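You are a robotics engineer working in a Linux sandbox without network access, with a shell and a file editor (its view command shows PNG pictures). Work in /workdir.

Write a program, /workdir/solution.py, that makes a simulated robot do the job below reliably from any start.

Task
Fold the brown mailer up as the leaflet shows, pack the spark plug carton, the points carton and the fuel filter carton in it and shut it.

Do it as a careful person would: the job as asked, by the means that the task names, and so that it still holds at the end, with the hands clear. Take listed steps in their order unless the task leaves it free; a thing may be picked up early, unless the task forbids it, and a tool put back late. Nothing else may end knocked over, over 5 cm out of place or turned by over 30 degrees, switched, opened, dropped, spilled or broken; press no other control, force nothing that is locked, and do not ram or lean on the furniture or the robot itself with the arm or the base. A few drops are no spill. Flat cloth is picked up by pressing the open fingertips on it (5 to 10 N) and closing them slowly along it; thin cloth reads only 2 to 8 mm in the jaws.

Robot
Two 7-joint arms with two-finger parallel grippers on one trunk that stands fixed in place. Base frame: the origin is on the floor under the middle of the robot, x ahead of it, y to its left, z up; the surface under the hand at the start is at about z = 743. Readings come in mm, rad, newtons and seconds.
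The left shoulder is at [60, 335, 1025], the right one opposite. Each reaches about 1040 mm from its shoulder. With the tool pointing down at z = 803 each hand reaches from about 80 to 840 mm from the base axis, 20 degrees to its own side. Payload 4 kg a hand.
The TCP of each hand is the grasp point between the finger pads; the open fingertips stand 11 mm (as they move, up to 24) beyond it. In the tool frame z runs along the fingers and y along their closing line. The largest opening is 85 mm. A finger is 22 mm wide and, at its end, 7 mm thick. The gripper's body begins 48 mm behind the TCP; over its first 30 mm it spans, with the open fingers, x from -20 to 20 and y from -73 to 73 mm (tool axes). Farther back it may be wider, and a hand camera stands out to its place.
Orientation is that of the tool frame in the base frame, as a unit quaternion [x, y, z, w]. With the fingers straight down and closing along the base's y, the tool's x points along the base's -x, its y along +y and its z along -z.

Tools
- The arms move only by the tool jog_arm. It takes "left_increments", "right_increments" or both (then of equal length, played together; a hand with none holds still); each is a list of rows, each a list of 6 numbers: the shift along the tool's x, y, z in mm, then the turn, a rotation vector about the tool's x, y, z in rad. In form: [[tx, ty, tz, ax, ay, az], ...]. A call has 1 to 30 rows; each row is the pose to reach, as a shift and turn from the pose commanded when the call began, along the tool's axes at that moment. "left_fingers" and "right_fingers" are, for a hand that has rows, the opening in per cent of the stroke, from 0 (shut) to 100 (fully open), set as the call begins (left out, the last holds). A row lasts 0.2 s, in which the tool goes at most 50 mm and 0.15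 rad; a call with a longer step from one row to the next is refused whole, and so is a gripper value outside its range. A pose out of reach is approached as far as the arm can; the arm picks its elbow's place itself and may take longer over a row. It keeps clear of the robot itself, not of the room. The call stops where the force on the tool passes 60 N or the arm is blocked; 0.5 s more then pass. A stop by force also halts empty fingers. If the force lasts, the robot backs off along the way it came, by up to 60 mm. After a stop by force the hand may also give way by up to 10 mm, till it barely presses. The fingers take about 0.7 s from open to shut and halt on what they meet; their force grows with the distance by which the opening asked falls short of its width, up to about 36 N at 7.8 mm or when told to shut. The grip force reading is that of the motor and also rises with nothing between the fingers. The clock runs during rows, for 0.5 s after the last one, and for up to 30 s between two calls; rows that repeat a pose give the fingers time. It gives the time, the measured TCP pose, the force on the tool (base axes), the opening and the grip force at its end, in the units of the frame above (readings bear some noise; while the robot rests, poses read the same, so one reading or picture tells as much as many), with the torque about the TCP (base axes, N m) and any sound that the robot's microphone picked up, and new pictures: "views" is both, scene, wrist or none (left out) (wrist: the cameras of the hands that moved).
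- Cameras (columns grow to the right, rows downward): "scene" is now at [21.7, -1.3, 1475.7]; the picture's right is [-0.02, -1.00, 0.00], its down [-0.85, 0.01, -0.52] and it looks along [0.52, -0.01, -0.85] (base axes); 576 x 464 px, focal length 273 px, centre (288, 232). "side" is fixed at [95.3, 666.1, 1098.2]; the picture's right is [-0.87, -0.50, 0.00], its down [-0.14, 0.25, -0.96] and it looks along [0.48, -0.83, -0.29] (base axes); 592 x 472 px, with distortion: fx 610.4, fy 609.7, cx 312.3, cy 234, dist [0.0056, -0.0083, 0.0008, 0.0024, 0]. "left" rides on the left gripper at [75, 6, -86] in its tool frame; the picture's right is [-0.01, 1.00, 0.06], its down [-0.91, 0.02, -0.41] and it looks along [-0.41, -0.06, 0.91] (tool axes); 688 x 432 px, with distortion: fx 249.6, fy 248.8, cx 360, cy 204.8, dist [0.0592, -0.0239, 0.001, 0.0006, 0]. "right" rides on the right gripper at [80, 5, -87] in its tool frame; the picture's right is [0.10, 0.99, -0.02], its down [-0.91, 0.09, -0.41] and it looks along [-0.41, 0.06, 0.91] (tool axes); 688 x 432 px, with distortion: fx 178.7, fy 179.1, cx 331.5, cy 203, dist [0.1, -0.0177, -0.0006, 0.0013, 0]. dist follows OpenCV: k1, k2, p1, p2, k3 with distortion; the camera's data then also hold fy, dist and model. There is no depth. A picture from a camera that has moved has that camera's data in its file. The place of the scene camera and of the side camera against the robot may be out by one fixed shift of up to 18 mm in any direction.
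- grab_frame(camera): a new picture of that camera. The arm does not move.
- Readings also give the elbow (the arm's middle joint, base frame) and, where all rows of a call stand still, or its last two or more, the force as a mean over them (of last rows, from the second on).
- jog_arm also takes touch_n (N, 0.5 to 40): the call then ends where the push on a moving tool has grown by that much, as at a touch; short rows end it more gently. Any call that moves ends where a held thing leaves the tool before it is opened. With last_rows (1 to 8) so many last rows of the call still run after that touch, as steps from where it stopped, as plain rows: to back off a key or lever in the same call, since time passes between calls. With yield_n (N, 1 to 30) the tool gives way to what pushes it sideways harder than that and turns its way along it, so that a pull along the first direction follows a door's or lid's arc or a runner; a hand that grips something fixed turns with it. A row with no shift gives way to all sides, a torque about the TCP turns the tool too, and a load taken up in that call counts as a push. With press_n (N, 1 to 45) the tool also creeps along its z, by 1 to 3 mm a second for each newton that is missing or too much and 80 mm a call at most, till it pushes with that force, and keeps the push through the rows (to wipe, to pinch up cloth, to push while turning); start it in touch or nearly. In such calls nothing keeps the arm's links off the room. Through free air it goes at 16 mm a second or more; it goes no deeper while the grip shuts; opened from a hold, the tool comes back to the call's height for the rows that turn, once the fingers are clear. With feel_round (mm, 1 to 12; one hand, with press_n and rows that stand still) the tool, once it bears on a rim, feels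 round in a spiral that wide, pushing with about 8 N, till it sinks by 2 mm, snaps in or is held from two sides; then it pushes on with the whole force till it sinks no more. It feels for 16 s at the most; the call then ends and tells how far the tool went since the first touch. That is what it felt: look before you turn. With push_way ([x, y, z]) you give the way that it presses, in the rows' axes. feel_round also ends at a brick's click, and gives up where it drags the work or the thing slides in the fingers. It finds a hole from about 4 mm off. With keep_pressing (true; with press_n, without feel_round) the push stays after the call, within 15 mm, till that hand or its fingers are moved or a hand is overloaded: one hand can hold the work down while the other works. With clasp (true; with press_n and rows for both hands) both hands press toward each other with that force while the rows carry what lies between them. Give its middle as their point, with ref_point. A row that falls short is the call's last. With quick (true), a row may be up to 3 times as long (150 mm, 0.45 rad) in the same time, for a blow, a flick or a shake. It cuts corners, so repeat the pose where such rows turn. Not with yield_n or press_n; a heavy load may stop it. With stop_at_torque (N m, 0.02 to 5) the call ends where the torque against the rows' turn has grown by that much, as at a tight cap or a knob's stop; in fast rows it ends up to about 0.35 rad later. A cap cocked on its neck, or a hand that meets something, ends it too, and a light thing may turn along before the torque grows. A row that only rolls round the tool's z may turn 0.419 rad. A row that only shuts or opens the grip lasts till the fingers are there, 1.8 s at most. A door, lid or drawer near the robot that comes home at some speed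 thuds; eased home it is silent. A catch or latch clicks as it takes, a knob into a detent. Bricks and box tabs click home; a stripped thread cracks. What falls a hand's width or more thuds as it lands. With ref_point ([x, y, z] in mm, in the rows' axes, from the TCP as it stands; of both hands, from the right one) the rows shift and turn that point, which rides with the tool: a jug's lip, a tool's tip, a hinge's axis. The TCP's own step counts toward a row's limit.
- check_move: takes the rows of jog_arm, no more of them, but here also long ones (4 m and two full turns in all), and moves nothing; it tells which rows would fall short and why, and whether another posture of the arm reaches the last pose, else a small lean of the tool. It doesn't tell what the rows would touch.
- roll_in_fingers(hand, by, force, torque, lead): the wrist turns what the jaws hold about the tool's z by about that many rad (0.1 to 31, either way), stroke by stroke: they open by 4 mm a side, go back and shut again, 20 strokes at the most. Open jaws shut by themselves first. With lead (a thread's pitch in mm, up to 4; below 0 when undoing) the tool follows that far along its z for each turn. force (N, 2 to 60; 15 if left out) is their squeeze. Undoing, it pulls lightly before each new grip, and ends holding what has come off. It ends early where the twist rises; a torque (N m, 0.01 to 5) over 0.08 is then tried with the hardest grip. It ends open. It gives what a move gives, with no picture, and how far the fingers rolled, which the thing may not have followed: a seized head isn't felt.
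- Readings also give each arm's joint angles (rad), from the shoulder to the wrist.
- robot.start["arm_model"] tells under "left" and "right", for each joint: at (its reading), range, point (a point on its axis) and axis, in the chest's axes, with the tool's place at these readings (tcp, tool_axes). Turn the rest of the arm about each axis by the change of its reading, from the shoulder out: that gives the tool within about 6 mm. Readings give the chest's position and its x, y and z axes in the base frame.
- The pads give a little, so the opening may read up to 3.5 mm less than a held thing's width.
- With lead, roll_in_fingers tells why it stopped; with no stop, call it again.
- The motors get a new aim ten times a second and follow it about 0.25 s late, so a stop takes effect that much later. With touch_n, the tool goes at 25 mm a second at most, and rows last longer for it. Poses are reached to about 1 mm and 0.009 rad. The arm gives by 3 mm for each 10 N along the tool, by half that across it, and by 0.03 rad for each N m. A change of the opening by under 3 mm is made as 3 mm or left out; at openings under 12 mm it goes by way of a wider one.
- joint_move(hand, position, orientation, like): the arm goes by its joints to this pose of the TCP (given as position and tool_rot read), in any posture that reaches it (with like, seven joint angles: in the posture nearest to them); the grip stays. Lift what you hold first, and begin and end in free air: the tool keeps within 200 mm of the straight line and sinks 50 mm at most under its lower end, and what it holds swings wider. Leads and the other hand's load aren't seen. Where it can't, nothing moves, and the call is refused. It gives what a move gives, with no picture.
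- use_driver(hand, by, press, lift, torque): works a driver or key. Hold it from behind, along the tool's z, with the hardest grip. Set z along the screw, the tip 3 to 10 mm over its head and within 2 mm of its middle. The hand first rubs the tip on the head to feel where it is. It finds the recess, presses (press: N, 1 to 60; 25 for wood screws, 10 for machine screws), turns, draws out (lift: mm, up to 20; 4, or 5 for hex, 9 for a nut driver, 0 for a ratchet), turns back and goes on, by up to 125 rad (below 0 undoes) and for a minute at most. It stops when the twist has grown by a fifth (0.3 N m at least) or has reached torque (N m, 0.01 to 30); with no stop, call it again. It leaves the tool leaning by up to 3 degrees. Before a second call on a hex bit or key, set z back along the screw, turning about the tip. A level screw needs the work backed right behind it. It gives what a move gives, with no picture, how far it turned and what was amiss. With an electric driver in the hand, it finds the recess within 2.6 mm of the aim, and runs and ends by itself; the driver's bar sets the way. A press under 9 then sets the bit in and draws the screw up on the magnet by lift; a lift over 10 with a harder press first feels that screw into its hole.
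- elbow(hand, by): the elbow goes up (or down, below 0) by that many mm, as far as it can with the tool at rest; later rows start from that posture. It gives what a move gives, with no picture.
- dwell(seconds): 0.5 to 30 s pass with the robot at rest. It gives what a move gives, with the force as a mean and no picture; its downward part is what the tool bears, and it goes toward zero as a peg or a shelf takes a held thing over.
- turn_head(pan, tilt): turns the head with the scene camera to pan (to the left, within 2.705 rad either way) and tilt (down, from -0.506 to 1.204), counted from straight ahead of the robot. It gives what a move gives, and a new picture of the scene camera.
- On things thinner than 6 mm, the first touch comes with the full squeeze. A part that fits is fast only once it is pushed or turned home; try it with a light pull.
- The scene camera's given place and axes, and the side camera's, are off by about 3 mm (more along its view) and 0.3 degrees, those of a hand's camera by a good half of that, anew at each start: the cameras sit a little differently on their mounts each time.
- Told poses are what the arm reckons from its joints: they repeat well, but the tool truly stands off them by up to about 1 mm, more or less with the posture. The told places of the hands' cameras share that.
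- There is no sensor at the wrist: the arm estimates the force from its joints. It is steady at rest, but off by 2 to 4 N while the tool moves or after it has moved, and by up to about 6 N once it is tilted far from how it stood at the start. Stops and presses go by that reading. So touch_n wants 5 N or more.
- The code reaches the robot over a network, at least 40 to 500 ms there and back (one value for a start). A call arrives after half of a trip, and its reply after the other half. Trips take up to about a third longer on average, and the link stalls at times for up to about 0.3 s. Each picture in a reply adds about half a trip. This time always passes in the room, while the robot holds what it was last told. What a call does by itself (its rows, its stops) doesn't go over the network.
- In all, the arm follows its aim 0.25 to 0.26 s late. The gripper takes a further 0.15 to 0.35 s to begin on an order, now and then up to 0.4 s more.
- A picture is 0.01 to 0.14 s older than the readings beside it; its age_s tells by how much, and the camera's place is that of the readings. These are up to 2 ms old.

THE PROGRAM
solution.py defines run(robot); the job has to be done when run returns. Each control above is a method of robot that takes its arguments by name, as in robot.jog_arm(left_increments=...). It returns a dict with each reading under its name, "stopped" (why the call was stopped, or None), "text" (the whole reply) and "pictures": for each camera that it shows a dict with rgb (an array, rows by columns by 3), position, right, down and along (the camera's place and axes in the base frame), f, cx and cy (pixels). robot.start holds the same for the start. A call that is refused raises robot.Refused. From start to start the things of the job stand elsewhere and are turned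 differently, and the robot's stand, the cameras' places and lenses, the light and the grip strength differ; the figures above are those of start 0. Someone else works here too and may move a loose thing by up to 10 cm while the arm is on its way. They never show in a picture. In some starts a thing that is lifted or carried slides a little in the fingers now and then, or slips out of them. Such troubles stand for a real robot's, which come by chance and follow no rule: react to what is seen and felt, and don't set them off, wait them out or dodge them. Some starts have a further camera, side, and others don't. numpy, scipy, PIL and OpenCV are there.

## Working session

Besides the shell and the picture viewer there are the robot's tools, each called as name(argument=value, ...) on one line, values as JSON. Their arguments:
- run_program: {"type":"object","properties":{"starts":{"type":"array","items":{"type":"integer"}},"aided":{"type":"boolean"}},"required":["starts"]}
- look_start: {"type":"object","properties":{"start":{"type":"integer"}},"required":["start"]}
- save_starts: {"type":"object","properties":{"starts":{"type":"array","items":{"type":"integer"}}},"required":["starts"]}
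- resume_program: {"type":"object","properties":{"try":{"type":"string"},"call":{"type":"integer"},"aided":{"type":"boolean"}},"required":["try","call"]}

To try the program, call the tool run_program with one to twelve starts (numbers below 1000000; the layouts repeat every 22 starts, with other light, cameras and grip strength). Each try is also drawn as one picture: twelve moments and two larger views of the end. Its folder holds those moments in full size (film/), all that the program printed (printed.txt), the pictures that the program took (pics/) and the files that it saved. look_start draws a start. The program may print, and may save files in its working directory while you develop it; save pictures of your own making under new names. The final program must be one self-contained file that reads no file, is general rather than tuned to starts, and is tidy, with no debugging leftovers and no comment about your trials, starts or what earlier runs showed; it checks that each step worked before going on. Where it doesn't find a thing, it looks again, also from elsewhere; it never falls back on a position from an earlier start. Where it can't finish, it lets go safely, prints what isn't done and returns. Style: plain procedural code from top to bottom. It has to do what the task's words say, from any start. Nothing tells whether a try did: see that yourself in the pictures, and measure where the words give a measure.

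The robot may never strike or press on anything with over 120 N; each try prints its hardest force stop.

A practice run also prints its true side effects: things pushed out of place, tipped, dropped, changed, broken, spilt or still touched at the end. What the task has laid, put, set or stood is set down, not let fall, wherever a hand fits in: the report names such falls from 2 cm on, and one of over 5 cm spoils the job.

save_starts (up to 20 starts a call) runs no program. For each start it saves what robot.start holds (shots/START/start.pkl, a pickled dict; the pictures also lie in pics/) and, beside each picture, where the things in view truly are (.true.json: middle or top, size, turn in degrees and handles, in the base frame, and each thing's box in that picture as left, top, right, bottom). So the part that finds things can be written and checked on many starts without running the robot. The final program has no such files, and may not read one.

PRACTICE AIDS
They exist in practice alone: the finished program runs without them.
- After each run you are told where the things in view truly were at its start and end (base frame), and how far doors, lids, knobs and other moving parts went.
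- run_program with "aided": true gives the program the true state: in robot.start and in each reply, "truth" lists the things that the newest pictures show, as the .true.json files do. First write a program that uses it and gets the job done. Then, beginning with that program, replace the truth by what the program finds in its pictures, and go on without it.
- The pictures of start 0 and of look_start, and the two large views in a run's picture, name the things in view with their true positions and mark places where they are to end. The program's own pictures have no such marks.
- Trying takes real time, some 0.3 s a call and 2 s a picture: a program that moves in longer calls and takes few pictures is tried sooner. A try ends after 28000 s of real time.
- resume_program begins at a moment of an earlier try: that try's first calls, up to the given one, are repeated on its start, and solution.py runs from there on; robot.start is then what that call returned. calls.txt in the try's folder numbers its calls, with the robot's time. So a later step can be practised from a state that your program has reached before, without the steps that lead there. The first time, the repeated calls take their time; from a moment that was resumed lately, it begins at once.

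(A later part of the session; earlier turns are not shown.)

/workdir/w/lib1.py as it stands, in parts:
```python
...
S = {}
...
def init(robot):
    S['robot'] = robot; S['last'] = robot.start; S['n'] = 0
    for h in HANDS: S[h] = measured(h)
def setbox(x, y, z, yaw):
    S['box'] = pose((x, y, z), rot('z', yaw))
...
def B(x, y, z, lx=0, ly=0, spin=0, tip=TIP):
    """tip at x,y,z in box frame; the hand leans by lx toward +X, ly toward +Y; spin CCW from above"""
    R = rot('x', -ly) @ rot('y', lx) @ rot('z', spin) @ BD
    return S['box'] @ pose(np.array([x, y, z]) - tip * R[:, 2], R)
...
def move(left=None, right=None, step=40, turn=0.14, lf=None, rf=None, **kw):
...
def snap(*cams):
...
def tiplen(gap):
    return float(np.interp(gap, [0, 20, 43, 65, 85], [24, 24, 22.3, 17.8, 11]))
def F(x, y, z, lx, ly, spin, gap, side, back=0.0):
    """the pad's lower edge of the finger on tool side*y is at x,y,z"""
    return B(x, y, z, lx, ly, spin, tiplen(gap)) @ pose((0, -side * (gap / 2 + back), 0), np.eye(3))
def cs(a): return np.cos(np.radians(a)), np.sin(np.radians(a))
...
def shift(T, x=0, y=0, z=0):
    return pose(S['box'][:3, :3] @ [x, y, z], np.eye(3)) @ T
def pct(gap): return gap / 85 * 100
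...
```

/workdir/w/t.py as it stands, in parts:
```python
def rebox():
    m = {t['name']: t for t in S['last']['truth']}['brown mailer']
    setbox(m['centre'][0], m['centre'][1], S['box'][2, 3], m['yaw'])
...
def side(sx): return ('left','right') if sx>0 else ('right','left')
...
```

```bash
cd /workdir && cat w/lib1.py && cat w/t.py && cat w/e.py && cat w/b.sh w/v.sh w/l.sh
```

```text
import numpy as np, cv2, pickle
from scipy.spatial.transform import Rotation as Rot
HANDS = ('left', 'right')
TIP = 24.0
S = {}
LOG = open('log.txt', 'w')
def log(*a):
    print(*a, file=LOG, flush=True)
def pose(p, R):
    T = np.eye(4); T[:3, :3] = R; T[:3, 3] = p
    return T
def rot(ax, deg):
    return Rot.from_euler(ax, deg, degrees=True).as_matrix()
def measured(h):
    r = S['last']
    return pose(r[h + '_position'], Rot.from_quat(r[h + '_tool_rot']).as_matrix())
def init(robot):
    S['robot'] = robot; S['last'] = robot.start; S['n'] = 0
    for h in HANDS: S[h] = measured(h)
def setbox(x, y, z, yaw):
    S['box'] = pose((x, y, z), rot('z', yaw))
BD = np.array([[0, -1, 0], [-1, 0, 0], [0, 0, -1.0]])
def B(x, y, z, lx=0, ly=0, spin=0, tip=TIP):
    """tip at x,y,z in box frame; the hand leans by lx toward +X, ly toward +Y; spin CCW from above"""
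    R = rot('x', -ly) @ rot('y', lx) @ rot('z', spin) @ BD
    return S['box'] @ pose(np.array([x, y, z]) - tip * R[:, 2], R)
def tipof(h, tip=TIP):
    T = np.linalg.inv(S['box']) @ measured(h)
    return T[:3, 3] + tip * T[:3, 2]
def force(h):
    return S['box'][:3, :3].T @ np.array(S['last'].get(h + '_mean force', S['last'][h + '_force']))
def delta(A, Bb):
    D = np.linalg.inv(A) @ Bb
    return np.r_[D[:3, 3], Rot.from_matrix(D[:3, :3]).as_rotvec()]
def part(A, d):
    return A @ pose(d[:3], Rot.from_rotvec(d[3:]).as_matrix())
def split(h, T):
    z = -T[:3, 2]; ax = np.cross([0, 0, 1], z); sw = ax / max(np.linalg.norm(ax), 1e-9) * np.arccos(np.clip(z[2], -1, 1))
    x = Rot.from_rotvec(-sw).apply(T[:3, 0]); lo = -235 if h == 'left' else -125
    return np.r_[T[:3, 3] + TIP * T[:3, 2], sw[:2], (np.degrees(np.arctan2(x[1], x[0])) - lo) % 360 + lo]
def join(v):
    R = Rot.from_rotvec([v[3], v[4], 0]).as_matrix() @ rot('z', v[5]) @ np.diag([1, -1, -1.])
    return pose(v[:3] - TIP * R[:, 2], R)
def between(h, A, Bb, n):
    a, b = split(h, A), split(h, Bb)
    return [join(a + (b - a) * (i + 1) / n) for i in range(n)]
def nrows(h, A, Bb, step, turn):
    P = [A] + between(h, A, Bb, 6); d = np.array([delta(a, b) for a, b in zip(P, P[1:])])
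    return int(6 * max(np.linalg.norm(d[:, :3], axis=1).max() / step, np.linalg.norm(d[:, 3:], axis=1).max() / turn)) + 1
def fmt(v): return ','.join(f'{x:.0f}' for x in v)
def fmt1(v): return ','.join(f'{x:.1f}' for x in v)
def note(r, hs, tag=''):
    S['last'] = r; S['n'] += 1
    extra = [l for l in r['text'].split('\n') if not l.startswith(('t:', 'left_', 'right_', 'chest', 'head', 'left joints', 'right joints'))]
    extra = ' | '.join(extra).replace('the force on the tool changed by as much as was asked; the commanded pose now lies on the row\'s line, as far along as the tool got', 'TOUCH').replace('out of reach, approached as far as the arm can', 'SHORT')
    log(S['n'], tag, *[f"{h[0]}({fmt(tipof(h))}) F({fmt1(force(h))}) g{r[h+'_finger_gap']:.0f}" + (f" EL{r[h+'_elbow'][1]:.0f}" if abs(r[h+'_elbow'][1]) > 350 else '') + (f" J7={r[h+'_joint angles'][6]:.1f}" if abs(r[h+'_joint angles'][6]) > 2.4 else '') for h in hs], extra[:220], state(r.get('truth', [])))
SEEN = {}
def changed(T):
    out = [(n, t['now']) for n, t in sorted(T.items()) if abs(t.get('now', 0) - SEEN.get(n, 0)) > 0.9]
    SEEN.update(out)
    return ' '.join(f"{short(n)}={v:.0f}" for n, v in out)
def state(T):
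    T = {t['name']: t for t in T}
    m = T.get('brown mailer')
    return (f"[{m['centre'][0]:.0f},{m['centre'][1]:.0f},{m['centre'][2]:.0f} y{m['yaw']:.0f} t{m['tilt']:.0f}] " if m else '') + changed(T)
def move(left=None, right=None, step=40, turn=0.14, lf=None, rf=None, **kw):
    ways = {h: (w if isinstance(w, list) else [w]) for h, w in zip(HANDS, (left, right)) if w is not None}
    rows = {h: [] for h in ways}; at = {h: S[h] for h in ways}
    for k in range(max(map(len, ways.values()))):
        to = {h: w[min(k, len(w) - 1)] for h, w in ways.items()}
        n = max(nrows(h, at[h], to[h], step, turn) for h in ways)
        for h in ways:
            rows[h] += between(h, at[h], to[h], n)
            at[h] = rows[h][-1]
    N = len(next(iter(rows.values())))
    for i in range(0, N, 30):
        a = dict(kw)
        for h in ways:
            a[h + '_increments'] = [delta(S[h], T).tolist() for T in rows[h][i:i + 30]]
        if lf is not None: a['left_fingers'] = lf
        if rf is not None: a['right_fingers'] = rf
        r = S['robot'].jog_arm(**a); S['last'] = r
        for h in ways: S[h] = rows[h][i:i + 30][-1]
        note(r, list(ways))
        for h in ways:
            if r['stopped'] or 'press_n' in kw: S[h] = measured(h)
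        if 'out of reach' in r['text'] or (r['stopped'] and 'touch_n' not in kw):
            snap('side', 'scene'); raise SystemExit
        if r['stopped']: break
    return r
def dwell(s):
    note(S['robot'].dwell(seconds=s), HANDS, 'dwell')
SH = {'left ': 'L', 'right ': 'R', 'brown mailer ': '', ' wall': '', 'wall ': '', 'front ear': 'fe', 'back ear': 'be', 'lid wing': 'wing', ' flap': ''}
def short(n):
    for a, b in SH.items(): n = n.replace(a, b)
    return n
def snap(*cams):
    T = {}
    for c in cams:
        r = S['robot'].grab_frame(camera=c); S['n'] += 1
        T.update({t['name']: t for t in r.get('truth', [])})
    if not cams: T = {t['name']: t for t in S['last'].get('truth', [])}
    log('   ', S['n'], *cams, state(T.values()))
    S['T'] = T
    return T
def rebox():
    T = {t['name']: t for t in S['last']['truth']}; T.update(S.get('T', {})); m = T['brown mailer']
    setbox(m['centre'][0], m['centre'][1], S['box'][2, 3], m['yaw'])
def sync(*hs):
    for h in hs: S[h] = measured(h)
def tiplen(gap):
    return float(np.interp(gap, [0, 20, 43, 65, 85], [24, 24, 22.3, 17.8, 11]))
def F(x, y, z, lx, ly, spin, gap, side, back=0.0):
    """the pad's lower edge of the finger on tool side*y is at x,y,z"""
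    return B(x, y, z, lx, ly, spin, tiplen(gap)) @ pose((0, -side * (gap / 2 + back), 0), np.eye(3))
def cs(a): return np.cos(np.radians(a)), np.sin(np.radians(a))
def hold(h, n=20):
    return move(**{h: [S[h]] * 5}, press_n=n, keep_pressing=True, push_way=(S[h][:3, :3].T @ [0, 0, -1]).tolist())
def ang(n): return {short(t['name']):t.get('now') for t in S['last']['truth']}.get(n)
def shift(T, x=0, y=0, z=0):
    return pose(S['box'][:3, :3] @ [x, y, z], np.eye(3)) @ T
def pct(gap): return gap / 85 * 100
def pin(h, x, y, lx, ly=0, spin=0, n=22):
    """hold the floor down"""
    T = B(x, y, 0, lx, ly, spin); R = T[:3, :3]
    z = 3 + 11 * abs(R[2, 0]) + 7 * abs(R[2, 1])
    move(**{h: B(x, y, z + 12, lx, ly, spin)}); sync(h)
    off = n * (0.35 * np.array([0, 0, -1.]) + 0.2 * R[:, 2] * -R[2, 2])
    move(**{h: pose(off, np.eye(3)) @ B(x, y, z, lx, ly, spin)}, step=6)
    S[h + 'up'] = B(x, y, z + 10, lx, ly, spin)
def unpin(h, up=70):
    move(**{h: S[h + 'up']}, step=8)
    move(**{h: shift(S[h + 'up'], z=up)}); sync(h)
def rebox():
    m = {t['name']: t for t in S['last']['truth']}['brown mailer']
    setbox(m['centre'][0], m['centre'][1], S['box'][2, 3], m['yaw'])
def trim(h, f, n=2):
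    for i in range(n):
        d = force(h) - f
        if np.abs(d).max() < 2.5: break
        move(**{h: shift(S[h], *(0.5 * d))}, step=6)
def pin(h, x, y, lx, ly=0, spin=0, n=22, fx=0, fy=0):
    T = B(x, y, 0, lx, ly, spin); R = T[:3, :3]
    z = 3 + 11 * abs(R[2, 0]) + 7 * abs(R[2, 1])
    move(**{h: B(x, y, z + 12, lx, ly, spin)}); sync(h)
    move(**{h: B(x, y, z - 0.3 * n, lx, ly, spin)}, step=6)
    trim(h, [fx, fy, n], 3)
    S[h + 'up'] = B(x, y, z + 10, lx, ly, spin)
TIPPTS = np.array([(x, y, z) for x in (-11, 11) for y, z in ((-7, 0), (7, 0), (-13, -7), (13, -7))], float)
def against(p, n, lx, ly, spin, zlow=None):
    """shut fingertip behind the plane through p that it pushes along n"""
    R = rot('x', -ly) @ rot('y', lx) @ rot('z', spin) @ BD
    Q = TIPPTS @ R.T; n = np.array(n, float)
    c = np.array(p, float) - n * (Q @ n).max()
    if zlow is not None: c[2] = zlow - Q[:, 2].min()
    return B(*c, lx, ly, spin)
def trim(h, f, n=2, most=99):
    for i in range(n):
        d = force(h) - f
        if np.abs(d).max() < 2.5: break
        d = d * [0.65, 0.65, 0.55]
        move(**{h: shift(S[h], *(d * min(1, most / np.linalg.norm(d))))}, step=6)
def rebox():
    m = {t['name']: t for t in S['last']['truth']}['brown mailer']
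    setbox(m['centre'][0], m['centre'][1], S['box'][2, 3], m['yaw'])
def drag(x,y,yaw):
    move(B(120,0,60,15),B(-120,0,60,-15),lf=0,rf=0)
    move(B(120,0,15,15),B(-120,0,15,-15)); sync(*HANDS)
    move(B(120,0,0,15),B(-120,0,0,-15),step=5)
    b=S['box']; x0,y0,z=b[:3,3]; a0=np.degrees(np.arctan2(b[1,0],b[0,0])); L=[];R=[]
    for t in np.linspace(0,1,9)[1:]:
        setbox(x0+(x-x0)*t,y0+(y-y0)*t,z,a0+(yaw-a0)*t); L.append(B(120,0,0,15)); R.append(B(-120,0,0,-15))
    move(L,R,step=15)
    move(B(120,0,15,15),B(-120,0,15,-15),step=6); rebox()
def E(x,y,z,lx,ly,spin,ex=-11,ey=0):
    """the fingertip's edge at tool (ex,ey) is at x,y,z"""
    return B(x,y,z,lx,ly,spin) @ pose((-ex,-ey,0),np.eye(3))
def front():
    W=lambda y,z,x=-22: B(x,y-11,z)
    move(B(0,35,50,30,0,90),W(-122,20),rf=0); pin('left',0,35,30,0,90,38,0,7); sync('right')
    move(right=W(-122,0.3),step=8)
    P=S['left']
    move(right=W(-56.5-47,0.3),step=5)
    def arc(a):
        r=np.interp(a,[0,60,90,130],[47,48,50,55]); return W(-56.5-r*cs(a)[0],0.3+r*cs(a)[1])
    move(right=[arc(a) for a in range(0,151,10)],step=8)
    move(right=W(-7,6),step=4); dwell(3)
    move(right=[W(-5,40),W(-25,70)],step=15); rebox()
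def back():
    W=lambda y,z,ly=0: E(-45,y,z,-12,ly,180)
    A=lambda a,r,ly=0: W(56.5+r*cs(a)[0],0.3+r*cs(a)[1],ly)
    unpin('left',90); move(B(150,0,110,20,0,45),B(-100,0,110,-10,0,-30)); move(B(35,-25,90,12,-10),[B(-150,150,100,0,0,-90),W(286,25)]); pin('left',35,-25,12,-10,0,32,0,-3); sync('right'); snap('scene')
def back2():
    W=lambda y,z,ly=0: E(-45,y,z,-12,ly,180)
    A=lambda a,r,ly=0: W(56.5+r*cs(a)[0],0.3+r*cs(a)[1],ly)
    move(right=W(286,-55),step=20)
    move(right=[W(56.5+y,z) for y,z in ((219,-55),(217,-25),(212,5),(203,40),(188,75),(165,110),(135,143),(100,170),(55,190),(10,197))],step=14)
    move(right=[A(90,185,30),A(86,120,32),A(84,52,32)],step=15)
    move(right=[A(100,52,32),A(115,52,32),A(128,52,32)],step=8)
    move(right=[W(17,35,32),W(11,26,32)],step=5)
    trim('right',[0,4,42],5,10)
    for i in range(4):
        dwell(2); z=tipof('right')[2]; trim('right',[0,4,42],1,8)
        if z<19.5: break
    dwell(4)
    p=tipof('right')
    move(right=[B(*p,-12,32,180),A(125,55,32),A(90,55,32),B(-45,115,30,0,32,180),B(-175,105,30,0,22,175),B(-250,60,40,0,0,165),B(-250,60,50,0,0,-80)],step=15);rebox()
def side(sx): return ('left','right') if sx>0 else ('right','left')
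def ear(sx,sy,over=165):
    h=side(sx)[0]
    def P(a,z=5):
        c,s=cs(a); u=np.array([sx*c,-sy*s,0]); n=np.array([-sx*s,-sy*c,0])
        lx=np.interp(a,[0,90,150],[45,28,5]); ly=np.interp(a,[30,120,160],[0,5,16]); r=np.interp(a,[110,150],[30,36]); sp=np.interp(a,[0,70],[90,0])
        return against(np.array([95*sx,56.5*sy,0])+r*u-1.5*n,n,sx*lx,-sy*ly,sp*sx,z)
    Q=lambda x,y,z: B(sx*x,sy*y,z,45*sx,0,90*sx)
    move(**{h:[Q(175,118,40),Q(150,118,14),Q(116,118,14)]})
    move(**{h:[Q(118,100,14),P(0)]},step=10)
    for A in ((15,30,45,60,75,90),(105,120,135,150,over)):
        move(**{h:[P(a) for a in A]},step=10)
    dwell(2)
    move(**{h:[P(150),P(130),P(110),P(90),P(65),Q(150,25,20)]},step=12)
def ears(sx):
    h,o=side(sx)
    move(**{o:B(-30*sx,0,80,-30*sx,0,-90*sx)}); pin(o,-30*sx,0,-30*sx,0,-90*sx,35); snap('scene')
    ear(sx,1); move(**{h:B(175*sx,0,40,45*sx,0,90*sx)}); ear(sx,-1); snap('side')
def sidewall(sx):
    h,o=side(sx)
    W=lambda x,z: B(sx*(x+11),0,z,0,0,90*sx)
    move(**{h:[W(200,40),W(228,25)]}); sync(h); trim(o,[-7*sx,0,36])
    move(**{h:W(228,0.3)},step=8)
    arc=lambda a: W(163+47*cs(a)[0],0.3+50*cs(a)[1])
    move(**{h:arc(0)},step=5)
    for A in ((10,20,30,40,50,60,70,78),):
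        move(**{h:[arc(a) for a in A]},step=8)
    move(**{h:[W(177,70),W(235,65),B(sx*235,0,40,25*sx,0,0)]})
    L=lambda x,z,lx,g: F(sx*x,0,z,sx*lx,0,0,g,sx,7)
    A=lambda a,lx,g,r=88: L(98.2+r*cs(a)[0],1.5+r*cs(a)[1],lx,g)
    move(**{h:[L(225,12,25,0),L(186,12,25,0)]},step=10)
    move(**{h:[A(15,25,0),A(30,25,0)]},step=10)
    move(**{h:[A(45,20,0),A(60,12,0)]},step=10); snap('side')
    k='lf' if sx>0 else 'rf'
    move(**{h:[A(75,5,46),A(90,0,46),A(108,0,46)],k:pct(46)},step=12)
    for x,z in ((58,78),(49,64),(48,45),(48,27)):
        move(**{h:L(x,z,0,46)},step=8)
    snap('side')
    for g in (37,28,20,13,6):
        move(**{h:B(sx*(min(101-g/2,94.8)),0,27,0,0,0,tiplen(g)),k:pct(g)},step=3)
    snap('side')
    move(**{h:S[h],k:pct(30)}); move(**{h:shift(S[h],z=60)}); move(**{h:S[h],k:0})
def run(robot):
    init(robot); setbox(0,0,736,0); rebox()
    S['right']=shift(S['right'],z=-19); sidewall(1)
cd /workdir; cat w/lib1.py w/t.py w/e.py > solution.py
# crop montage of the side pictures of the last run: v.sh cols [cam]
d=$(ls -d /workdir/runs/* | tail -1)
python - $d $1 ${2:-side} <<'P'
import sys,glob,cv2,numpy as np
d,cols,cam=sys.argv[1],int(sys.argv[2]),sys.argv[3]
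ims=[]
for f in sorted(glob.glob(f'{d}/pics/*_{cam}.png')):
    im=cv2.imread(f)
    if cam=='side': im=cv2.resize(im[130:380,200:500],None,fx=1.3,fy=1.3,interpolation=cv2.INTER_CUBIC)
    cv2.putText(im,f.split('/')[-1][:3],(3,14),0,0.5,(0,255,255),1); ims.append(im)
while len(ims)%cols: ims.append(ims[0]*0)
cv2.imwrite('/workdir/w/a.png',np.vstack([np.hstack(ims[i:i+cols]) for i in range(0,len(ims),cols)]))
P
d=$(ls -d /workdir/runs/* | tail -1); echo $d; awk "/^----/{s=\"\"} {s=s \$0 \"\\n\"} END{printf \"%s\", s}" $d/log.txt
```

View /workdir/w/a.png

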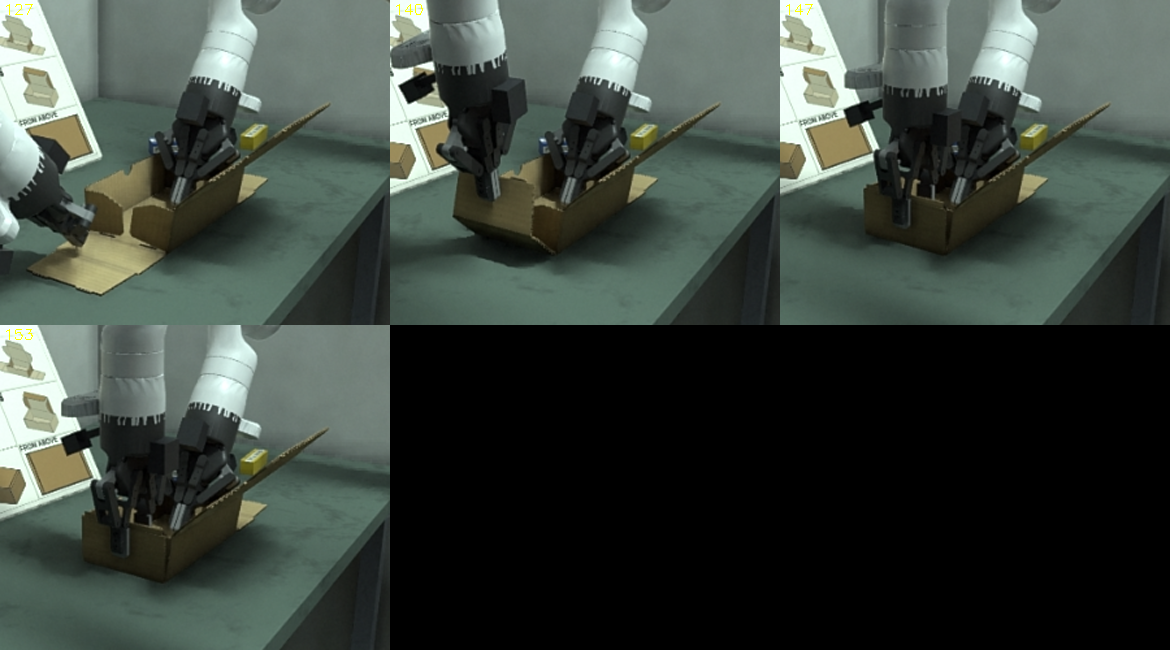

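```bash
cd /workdir && sh w/l.sh; cat w/geo.py; ls runs | tail -3; python - <<'P'
import json,glob
f=sorted(glob.glob('shots/4/pics/*scene*.true.json'))[0]
T=json.load(open(f))
T=T if isinstance(T,list) else T.get('things',T)
for t in T: print(json.dumps(t)[:330])
P
```

```text
/workdir/runs/029_start4
1  l(239,-0,25) F(0.6,-0.9,-1.1) g0  [535,31,737 y92 t0] back=81 front=86 Lbe=92 Lfe=91 Lwing=1 lid=-39
2  r(-32,-0,8) F(-6.9,3.3,38.8) g0  [535,31,737 y92 t0] 
3  r(-32,-0,8) F(-6.6,-0.3,34.8) g0  [535,31,737 y92 t0] 
4  l(239,0,0) F(0.5,-0.9,0.3) g0  [535,31,737 y92 t0] 
5  l(229,0,0) F(10.4,-1.8,0.8) g0  [535,31,737 y92 t0] Rbe=91
6  l(183,-0,50) F(1.4,-0.4,0.7) g0  [535,31,737 y92 t0] Rfe=92 Rinner=67 Router=2 Rtop=12
7  l(235,-0,40) F(0.5,0.1,1.1) g0 EL379  [535,31,737 y92 t0] Rinner=30 Router=0 Rtop=-0
8  l(192,0,9) F(2.5,-2.1,0.7) g0 EL362  [535,31,737 y92 t0] Rinner=48 Router=2 Rtop=6
9  l(180,-0,42) F(1.6,-0.4,-0.3) g0  [535,31,737 y92 t0] Router=18
10  l(149,-0,77) F(2.6,-0.3,-0.7) g0  [535,31,737 y92 t0] Rinner=53 Router=40 Rtop=8
    11 side [535,31,737 y92 t0] 
12  l(100,0,83) F(1.1,-1.4,1.3) g46  [535,31,737 y92 t0] Rinner=57 Router=84 Rtop=10
13  l(88,-0,76) F(2.9,-1.4,1.6) g46  [535,31,737 y92 t0] Rinner=61 Router=90 Rtop=12
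14  l(78,-1,62) F(1.5,-2.1,0.9) g46  [535,31,737 y92 t0] Rinner=81 Rtop=13
15  l(77,0,43) F(-1.0,-1.6,2.5) g46  [535,31,737 y92 t0] Rinner=106 Rtop=12
16  l(78,0,24) F(-0.2,-2.1,3.0) g46  [535,31,737 y92 t0] Rinner=122 Router=88 Rtop=9
    17 side [535,31,737 y92 t0] 
18  l(78,0,24) F(-6.3,-4.4,-1.5) g46  [535,31,737 y92 t0] Rbe=89 Rinner=130 Rtop=0
19  l(81,1,23) F(-9.4,-3.2,-3.5) g45  [534,33,737 y92 t0] Rinner=132
20  l(83,2,23) F(-10.2,-3.2,-6.9) g43  [533,36,737 y92 t0] Rinner=134 Router=88
21  l(86,2,22) F(-12.2,-2.3,-7.9) g43  [532,38,737 y92 t0] Rinner=135
22  l(86,2,22) F(-12.7,-2.2,-7.6) g43  [532,38,737 y92 t0] Rtop=-0
    23 side [532,38,737 y92 t0] 
24  l(86,2,22) F(-1.6,-3.9,0.3) g42  [532,38,737 y92 t0] back=82 Rinner=138 Rtop=-3
25  l(84,5,72) F(-17.8,-4.2,-26.4) g49  [530,47,763 y93 t15] Louter=15 Rinner=125 Router=84 Rtop=0
26  l(84,5,72) F(-17.7,-4.1,-26.4) g49  [530,47,763 y93 t15] 
import numpy as np, cv2
from scipy.spatial.transform import Rotation as Rot
def _box(x0,x1,y0,y1,z0,z1,d=6):
    g=np.stack(np.meshgrid(*[np.linspace(a,b,max(2,int(abs(b-a)/d)+1)) for a,b in ((x0,x1),(y0,y1),(z0,z1))],indexing='ij'),-1)
    m=np.ones(g.shape[:3],bool); m[1:-1,1:-1,1:-1]=False
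    return g[m]
def _link(a,b,r,w):
    a,b=np.array(a),np.array(b); P=[]
    for t in np.linspace(0,1,int(np.linalg.norm(b-a)/3)+2):
        for th in np.arange(8)*np.pi/4:
            for x in np.linspace(-w,w,5): P.append([x,*(a+(b-a)*t+r*np.array([np.cos(th),np.sin(th)]))])
    return np.array(P)
_C={}
def hand(gap):
    gap=round(gap)
    if gap in _C: return _C[gap]
    dy=37.6-(85-gap)/2; dz=np.sqrt(57.1**2-dy**2); th=np.arctan2(dz,dy)-np.arctan2(43,37.6)
    k=np.array([30.6,54.9-138]); j=k+[dy,dz]; c=k+[31.5*np.cos(th)+4.1*np.sin(th),31.5*np.sin(th)-4.1*np.cos(th)]
    tip=j[1]+50.3; g=gap/2
    F={'pad':_box(-11,11,g,g+7,tip-37,tip,3),'back':_box(-8,8,g+7,g+13,tip-40,tip-7,3),'knuckle':_link(j,(g+9,tip-40),6,14),'outer':np.r_[_link(j,c,6,14),_link(c,k,7,8)],'inner':_link((12.7,61.4-138),(12.7+dy,61.4-138+dz),6,19.5)}
    H={}
    for n,P in F.items(): H[n+'+']=P; H[n+'-']=P*[1,-1,1]
    a=np.arange(32)*np.pi/16
    H['body']=np.array([[r*np.cos(t),r*np.sin(t),z] for t in a for z,r in [(z,38) for z in range(-135,-96,6)]+[(z,46) for z in range(-300,-135,8)]])
    H['palm']=_box(-28,28,-36,36,-97,-66); H['box']=_box(-56,-30,-18,18,-125,-82); H['cam']=_box(62,98,-16,26,-122,-84); H['white']=_box(35,82,-45,45,-157,-137)
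    _C[gap]=H
    return H
def _hinge(p,ax,a):
    T=np.eye(4); R=Rot.from_rotvec(np.radians(a)*np.array(ax,float)).as_matrix(); p=np.array([*p,1.5]); T[:3,:3]=R; T[:3,3]=p-R@p
    return T
def rect(x0,x1,y0,y1): return [(x0,y0),(x1,y0),(x1,y1),(x0,y1)]
def panels(**A):
    g=lambda n: A.get(n,A.get(n[1:],0))
    P={'floor':(np.eye(4),rect(-98.2,98.2,-56.5,56.5))}
    Tf=_hinge((0,-56.5),(-1,0,0),g('front')); Tb=_hinge((0,56.5),(1,0,0),g('back')); Tl=Tb@_hinge((0,114.4),(1,0,0),g('lid'))
    P['front']=(Tf,rect(-95,95,-114.5,-56.5)); P['back']=(Tb,rect(-95,95,56.5,114.4)); P['lid']=(Tl,rect(-87,87,114.4,224))
    P['tuck']=(Tl@_hinge((0,224),(1,0,0),g('tuck')),[(-82,224),(82,224),(82,256),(76,270),(62,276),(-62,276),(-76,270),(-82,256)])
    for n,s in (('R',1),('L',-1)):
        m=lambda Q,sy=1: [(s*x,sy*y) for x,y in Q]; ax=(0,-s,0); ear=[(95,59.5),(147,59.5),(147,96),(122,111),(95,112)]
        P[n+'fe']=(Tf@_hinge((95*s,0),ax,g(n+'fe')),m(ear,-1)); P[n+'be']=(Tb@_hinge((95*s,0),ax,g(n+'be')),m(ear))
        P[n+'wing']=(Tl@_hinge((87*s,0),ax,g(n+'wing')),m([(87,118),(102,122),(117,134),(136,164),(136,202),(87,218)]))
        To=_hinge((98.2*s,0),ax,g(n+'outer')); Tt=To@_hinge((156.3*s,0),ax,g(n+'top')); Ti=Tt@_hinge((163.1*s,0),ax,g(n+'inner'))
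        P[n+'outer']=(To,m(rect(98.2,156.3,-58,58))); P[n+'top']=(Tt,m(rect(156.3,163.1,-56,56))); P[n+'inner']=(Ti,m([(163.1,-54),(219,-51),(219,51),(163.1,54)]))
    return P
def _dist(Q,poly):
    poly=np.array(poly,float); a=poly; b=np.roll(poly,-1,0); e=b-a; d=Q[:,None,:2]-a
    t=np.clip((d*e).sum(-1)/(e*e).sum(-1),0,1); dd=np.linalg.norm(d-t[...,None]*e,axis=-1).min(1)
    cr=e[:,0]*d[...,1]-e[:,1]*d[...,0]; dd[(cr>=0).all(1)|(cr<=0).all(1)]=0
    return np.hypot(dd,np.maximum(np.abs(Q[:,2]-1.5)-1.5,0))
def clear(T,gap,P,lim=12):
    out={}
    for part,pts in hand(gap).items():
        W=pts@T[:3,:3].T+T[:3,3]
        if W[:,2].min()<out.get('table',(lim,))[0]: out['table']=(W[:,2].min(),part)
        for n,(U,poly) in P.items():
            d=_dist((W-U[:3,3])@U[:3,:3],poly).min()
            if d<out.get(n,(lim,))[0]: out[n]=(d,part)
    return ' '.join(f'{n}:{p}:{d:.0f}' for n,(d,p) in out.items())
def draw(items,P,axes=(0,2),lim=(-20,260,-10,230),s=1.6):
    im=np.full((int((lim[3]-lim[2])*s),int((lim[1]-lim[0])*s),3),255,np.uint8)
    uv=lambda W: np.c_[(W[:,axes[0]]-lim[0])*s,(lim[3]-W[:,axes[1]])*s].round().astype(np.int32)
    for T,gap in items:
        for part,pts in hand(gap).items():
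            for u in uv(pts@T[:3,:3].T+T[:3,3]): cv2.circle(im,tuple(map(int,u)),1,(200,200,200) if part in('cam','white','box') else (90,90,90),-1)
    for n,(U,poly) in P.items():
        cv2.polylines(im,[uv(np.c_[poly,np.full(len(poly),1.5)]@U[:3,:3].T+U[:3,3])],True,(0,90,220),1)
    return im
027_start4
028_start4
029_start4
{"name": "brown mailer", "centre": [565.0, 68.0, 737.0], "size": [196.0, 113.0, 3.0], "yaw": 99.0, "tilt": 0, "foot_top_z": [736.0, 739.0], "box": [250, 217, 302, 246]}
{"name": "spark plug carton", "centre": [593.0, -357.0, 748.0], "size": [86.0, 24.0, 24.0], "yaw": 99.0, "tilt": 0, "foot_top_z": [736.0, 760.0], "box": [371, 221, 396, 231]}
{"name": "brown mailer inside", "top": [561.0, 67.0, 739.0], "size": [152.0, 86.0], "yaw": 99.0}
{"name": "points carton", "centre": [671.0, 442.0, 748.0], "size": [54.0, 39.0, 24.0], "yaw": 66.0, "tilt": 0, "foot_top_z": [736.0, 760.0], "box": [179, 200, 197, 213]}
{"name": "fuel filter carton", "centre": [680.0, -217.0, 748.0], "size": [67.0, 33.0, 24.0], "yaw": -134.0, "tilt": 0, "foot_top_z": [736.0, 760.0], "box": [336, 201, 354, 217]}
{"name": "brown mailer right wall top", "centre": [540.0, 225.0, 737.0], "moves": "turns", "axis": [0.99, 0.16, 0.0], "pivot": [540.0, 222.0, 737.0], "now": 0.0, "shut_open": [90.0, 0.0], "box": [234, 224, 236, 247]}
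{"name": "brown mailer right inner wall", "centre": [535.0, 257.0, 737.0], "handles": [[532.0, 277.0, 737.0]], "moves": "turns", "axis": [0.99, 0.16, 0.0], "pivot": [539.0, 229.0, 737.0], "now": 0.0, "shut_open": [90.0, 0.0], "box": [218, 224, 234, 248]}
{"name": "brown mailer right back ear", "centre": [463.0, 173.0, 737.0], "handles": [[464.0, 193.0, 737.0]], "moves": "turns", "axis": [0.99, 0.16, 0.0], "pivot": [465.0, 148.0, 737.0], "now": 0.0, "shut_open": [90.0, 0.0], "box": [238, 246, 252, 259]}
{"name": "brown mailer right outer wall", "centre": [545.0, 193.0, 737.0], "moves": "turns", "axis": [0.99, 0.16, 0.0], "pivot": [550.0, 165.0, 737.0], "now": -0.0, "shut_open": [90.0, 0.0], "box": [235, 222, 251, 248]}
{"name": "brown mailer left inner wall", "centre": [595.0, -122.0, 737.0], "handles": [[598.0, -142.0, 737.0]], "moves": "turns", "axis": [-0.99, -0.16, 0.0], "pivot": [590.0, -94.0, 737.0], "now": 0.0, "shut_open": [90.0, 0.0], "box": [314, 215, 333, 238]}
{"name": "brown mailer right lid wing", "centre": [380.0, 148.0, 737.0], "handles": [[365.0, 166.0, 737.0]], "moves": "turns", "axis": [0.99, 0.16, 0.0], "pivot": [386.0, 127.0, 737.0], "now": 0.0, "shut_open": [90.0, 0.0], "box": [241, 259, 256, 286]}
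{"name": "brown mailer right front ear", "centre": [629.0, 199.0, 737.0], "handles": [[622.0, 218.0, 737.0]], "moves": "turns", "axis": [0.99, 0.16, 0.0], "pivot": [635.0, 175.0, 737.0], "now": -0.0, "shut_open": [90.0, 0.0], "box": [238, 211, 251, 223]}
{"name": "brown mailer left wall top", "centre": [590.0, -90.0, 737.0], "moves": "turns", "axis": [-0.99, -0.16, 0.0], "pivot": [589.0, -87.0, 737.0], "now": 0.0, "shut_open": [90.0, 0.0], "box": [312, 216, 319, 238]}
{"name": "brown mailer back wall", "centre": [480.0, 54.0, 737.0], "moves": "turns", "axis": [-0.16, 0.99, 0.0], "pivot": [509.0, 59.0, 737.0], "now": -0.0, "shut_open": [90.0, 0.0], "box": [252, 240, 304, 259]}
{"name": "brown mailer left outer wall", "centre": [585.0, -58.0, 737.0], "moves": "turns", "axis": [-0.99, -0.16, 0.0], "pivot": [580.0, -30.0, 737.0], "now": -0.0, "shut_open": [90.0, 0.0], "box": [298, 216, 318, 240]}
{"name": "brown mailer lid", "centre": [397.0, 41.0, 737.0], "moves": "turns", "axis": [-0.16, 0.99, 0.0], "pivot": [452.0, 50.0, 737.0], "now": -0.0, "shut_open": [90.0, 0.0], "box": [255, 253, 307, 288]}
```

```bash
cd /workdir && cat > w/e.py <<'E'
def run(robot):
    init(robot); setbox(0,0,736,0); rebox()
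    sx=1; h,o=side(sx); k='lf'
    L=lambda x,z,lx,g: F(sx*x,0,z,sx*lx,0,0,g,sx,7)
    A=lambda a,lx,g,r=88: L(98.2+r*cs(a)[0],1.5+r*cs(a)[1],lx,g)
    g=20
    C=lambda x,z,g: B(sx*x,0,z,0,0,0,tiplen(g))
    move(**{h:[A(75,5,g),A(90,0,g),A(106,0,g,86)],k:pct(g)},step=12)
    for z in (76,70,64,58,52,44,34,22):
        move(**{h:C(92,z,g)},step=5)
    snap('side','left')
    for g in (14,9,4):
        move(**{h:C(min(101-g/2,94.8),22,g),k:pct(g)},step=3)
    snap('side','right')
    move(**{h:S[h],k:pct(22)}); move(**{h:shift(S[h],z=60)}); snap('side','left','right')
E
sh w/b.sh
```

```text
(no output)
```

resume_program(try="029_start4", call=109, aided=true)

```text
start 4: the program ran to its end; ended at 235 s after 11 calls; force stops 1, the hardest at 68 N; side effects: spares box is still touched; spares box right inner is still touched; picture: runs/030_start4/film.png
truly, at the start (base frame, mm): brown mailer middle [565.0, 68.0, 737.0], turned 99.0 degrees; spark plug carton middle [593.0, -357.0, 748.0], turned 99.0 degrees; brown mailer inside top [561.0, 67.0, 739.0], turned 99.0 degrees; points carton middle [671.0, 442.0, 748.0], turned 66.0 degrees; fuel filter carton middle [680.0, -217.0, 748.0], turned -134.0 degrees; brown mailer right wall top middle [540.0, 225.0, 737.0], turned to 0.0 degrees (shut 90.0, open 0.0); brown mailer right inner wall middle [535.0, 257.0, 737.0], turned to 0.0 degrees (shut 90.0, open 0.0); brown mailer right back ear middle [463.0, 173.0, 737.0], turned to 0.0 degrees (shut 90.0, open 0.0); brown mailer right outer wall middle [545.0, 193.0, 737.0], turned to -0.0 degrees (shut 90.0, open 0.0); brown mailer left inner wall middle [595.0, -122.0, 737.0], turned to 0.0 degrees (shut 90.0, open 0.0);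 brown mailer right lid wing middle [380.0, 148.0, 737.0], turned to 0.0 degrees (shut 90.0, open 0.0); brown mailer right front ear middle [629.0, 199.0, 737.0], turned to -0.0 degrees (shut 90.0, open 0.0); brown mailer left wall top middle [590.0, -90.0, 737.0], turned to 0.0 degrees (shut 90.0, open 0.0); brown mailer back wall middle [480.0, 54.0, 737.0], turned to -0.0 degrees (shut 90.0, open 0.0); brown mailer left outer wall middle [585.0, -58.0, 737.0], turned to -0.0 degrees (shut 90.0, open 0.0); brown mailer lid middle [397.0, 41.0, 737.0], turned to -0.0 degrees (shut 90.0, open 0.0)
truly, at the end (base frame, mm): brown mailer middle [535.0, 30.0, 737.0], turned 92.0 degrees; spark plug carton middle [593.0, -357.0, 748.0], turned 99.0 degrees; brown mailer inside top [531.0, 30.0, 739.0], turned 92.0 degrees; points carton middle [671.0, 442.0, 748.0], turned 66.0 degrees; fuel filter carton middle [680.0, -217.0, 748.0], turned -134.0 degrees; brown mailer right inner wall middle [533.0, 121.0, 796.0], turned to 65.1 degrees (shut 90.0, open 0.0); brown mailer right wall top middle [532.0, 151.0, 793.0], turned to 50.2 degrees (shut 90.0, open 0.0); brown mailer right outer wall middle [532.0, 141.0, 764.0], turned to 65.2 degrees (shut 90.0, open 0.0); brown mailer left front ear middle [571.0, -63.0, 767.0], turned to 91.4 degrees (shut 90.0, open 0.0); brown mailer left back ear middle [503.0, -65.0, 768.0], turned to 91.5 degrees (shut 90.0, open 0.0); brown mailer right front ear middle [566.0, 125.0, 767.0], turned to 92.1 degrees (shut 90.0, open 0.0); brown mailer right back ear middle [497.0, 123.0, 768.0], turned to 92.2 degrees (shut 90.0, open 0.0); brown mailer front wall middle [594.0, 32.0, 766.0], turned to 85.9 degrees (shut 90.0, open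 0.0); brown mailer back wall middle [475.0, 29.0, 766.0], turned to 82.8 degrees (shut 90.0, open 0.0); brown mailer left outer wall middle [539.0, -97.0, 737.0], turned to 0.0 degrees (shut 90.0, open 0.0); brown mailer right lid wing middle [428.0, 136.0, 834.0], turned to 0.0 degrees (shut 90.0, open 0.0)
truly, parts that move: brown mailer right wall top turns from 90 (shut) to 0 (open) degrees: 0 at the start, -0.2 to 69.2 on the way, 50.2 at the end; brown mailer right inner wall turns from 90 (shut) to 0 (open) degrees: 0 at the start, 0 to 102.4 on the way, 65.1 at the end; brown mailer right back ear turns from 90 (shut) to 0 (open) degrees: 0 at the start, 0 to 92.4 on the way, 92.2 at the end; brown mailer right outer wall turns from 90 (shut) to 0 (open) degrees: -0 at the start, -0 to 82.8 on the way, 65.2 at the end; brown mailer left inner wall turns from 90 (shut) to 0 (open) degrees: 0 at the start, 0 to 0 on the way, 0 at the end; brown mailer right lid wing turns from 90 (shut) to 0 (open) degrees: 0 at the start, 0 to 0 on the way, 0 at the end; brown mailer right front ear turns from 90 (shut) to 0 (open) degrees: -0 at the start, -0 to 92.2 on the way, 92.1 at the end; brown mailer left wall top turns from 90 (shut) to 0 (open) degrees: 0 at the start, 0 to 0.1 on the way, 0.1 at the end
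```

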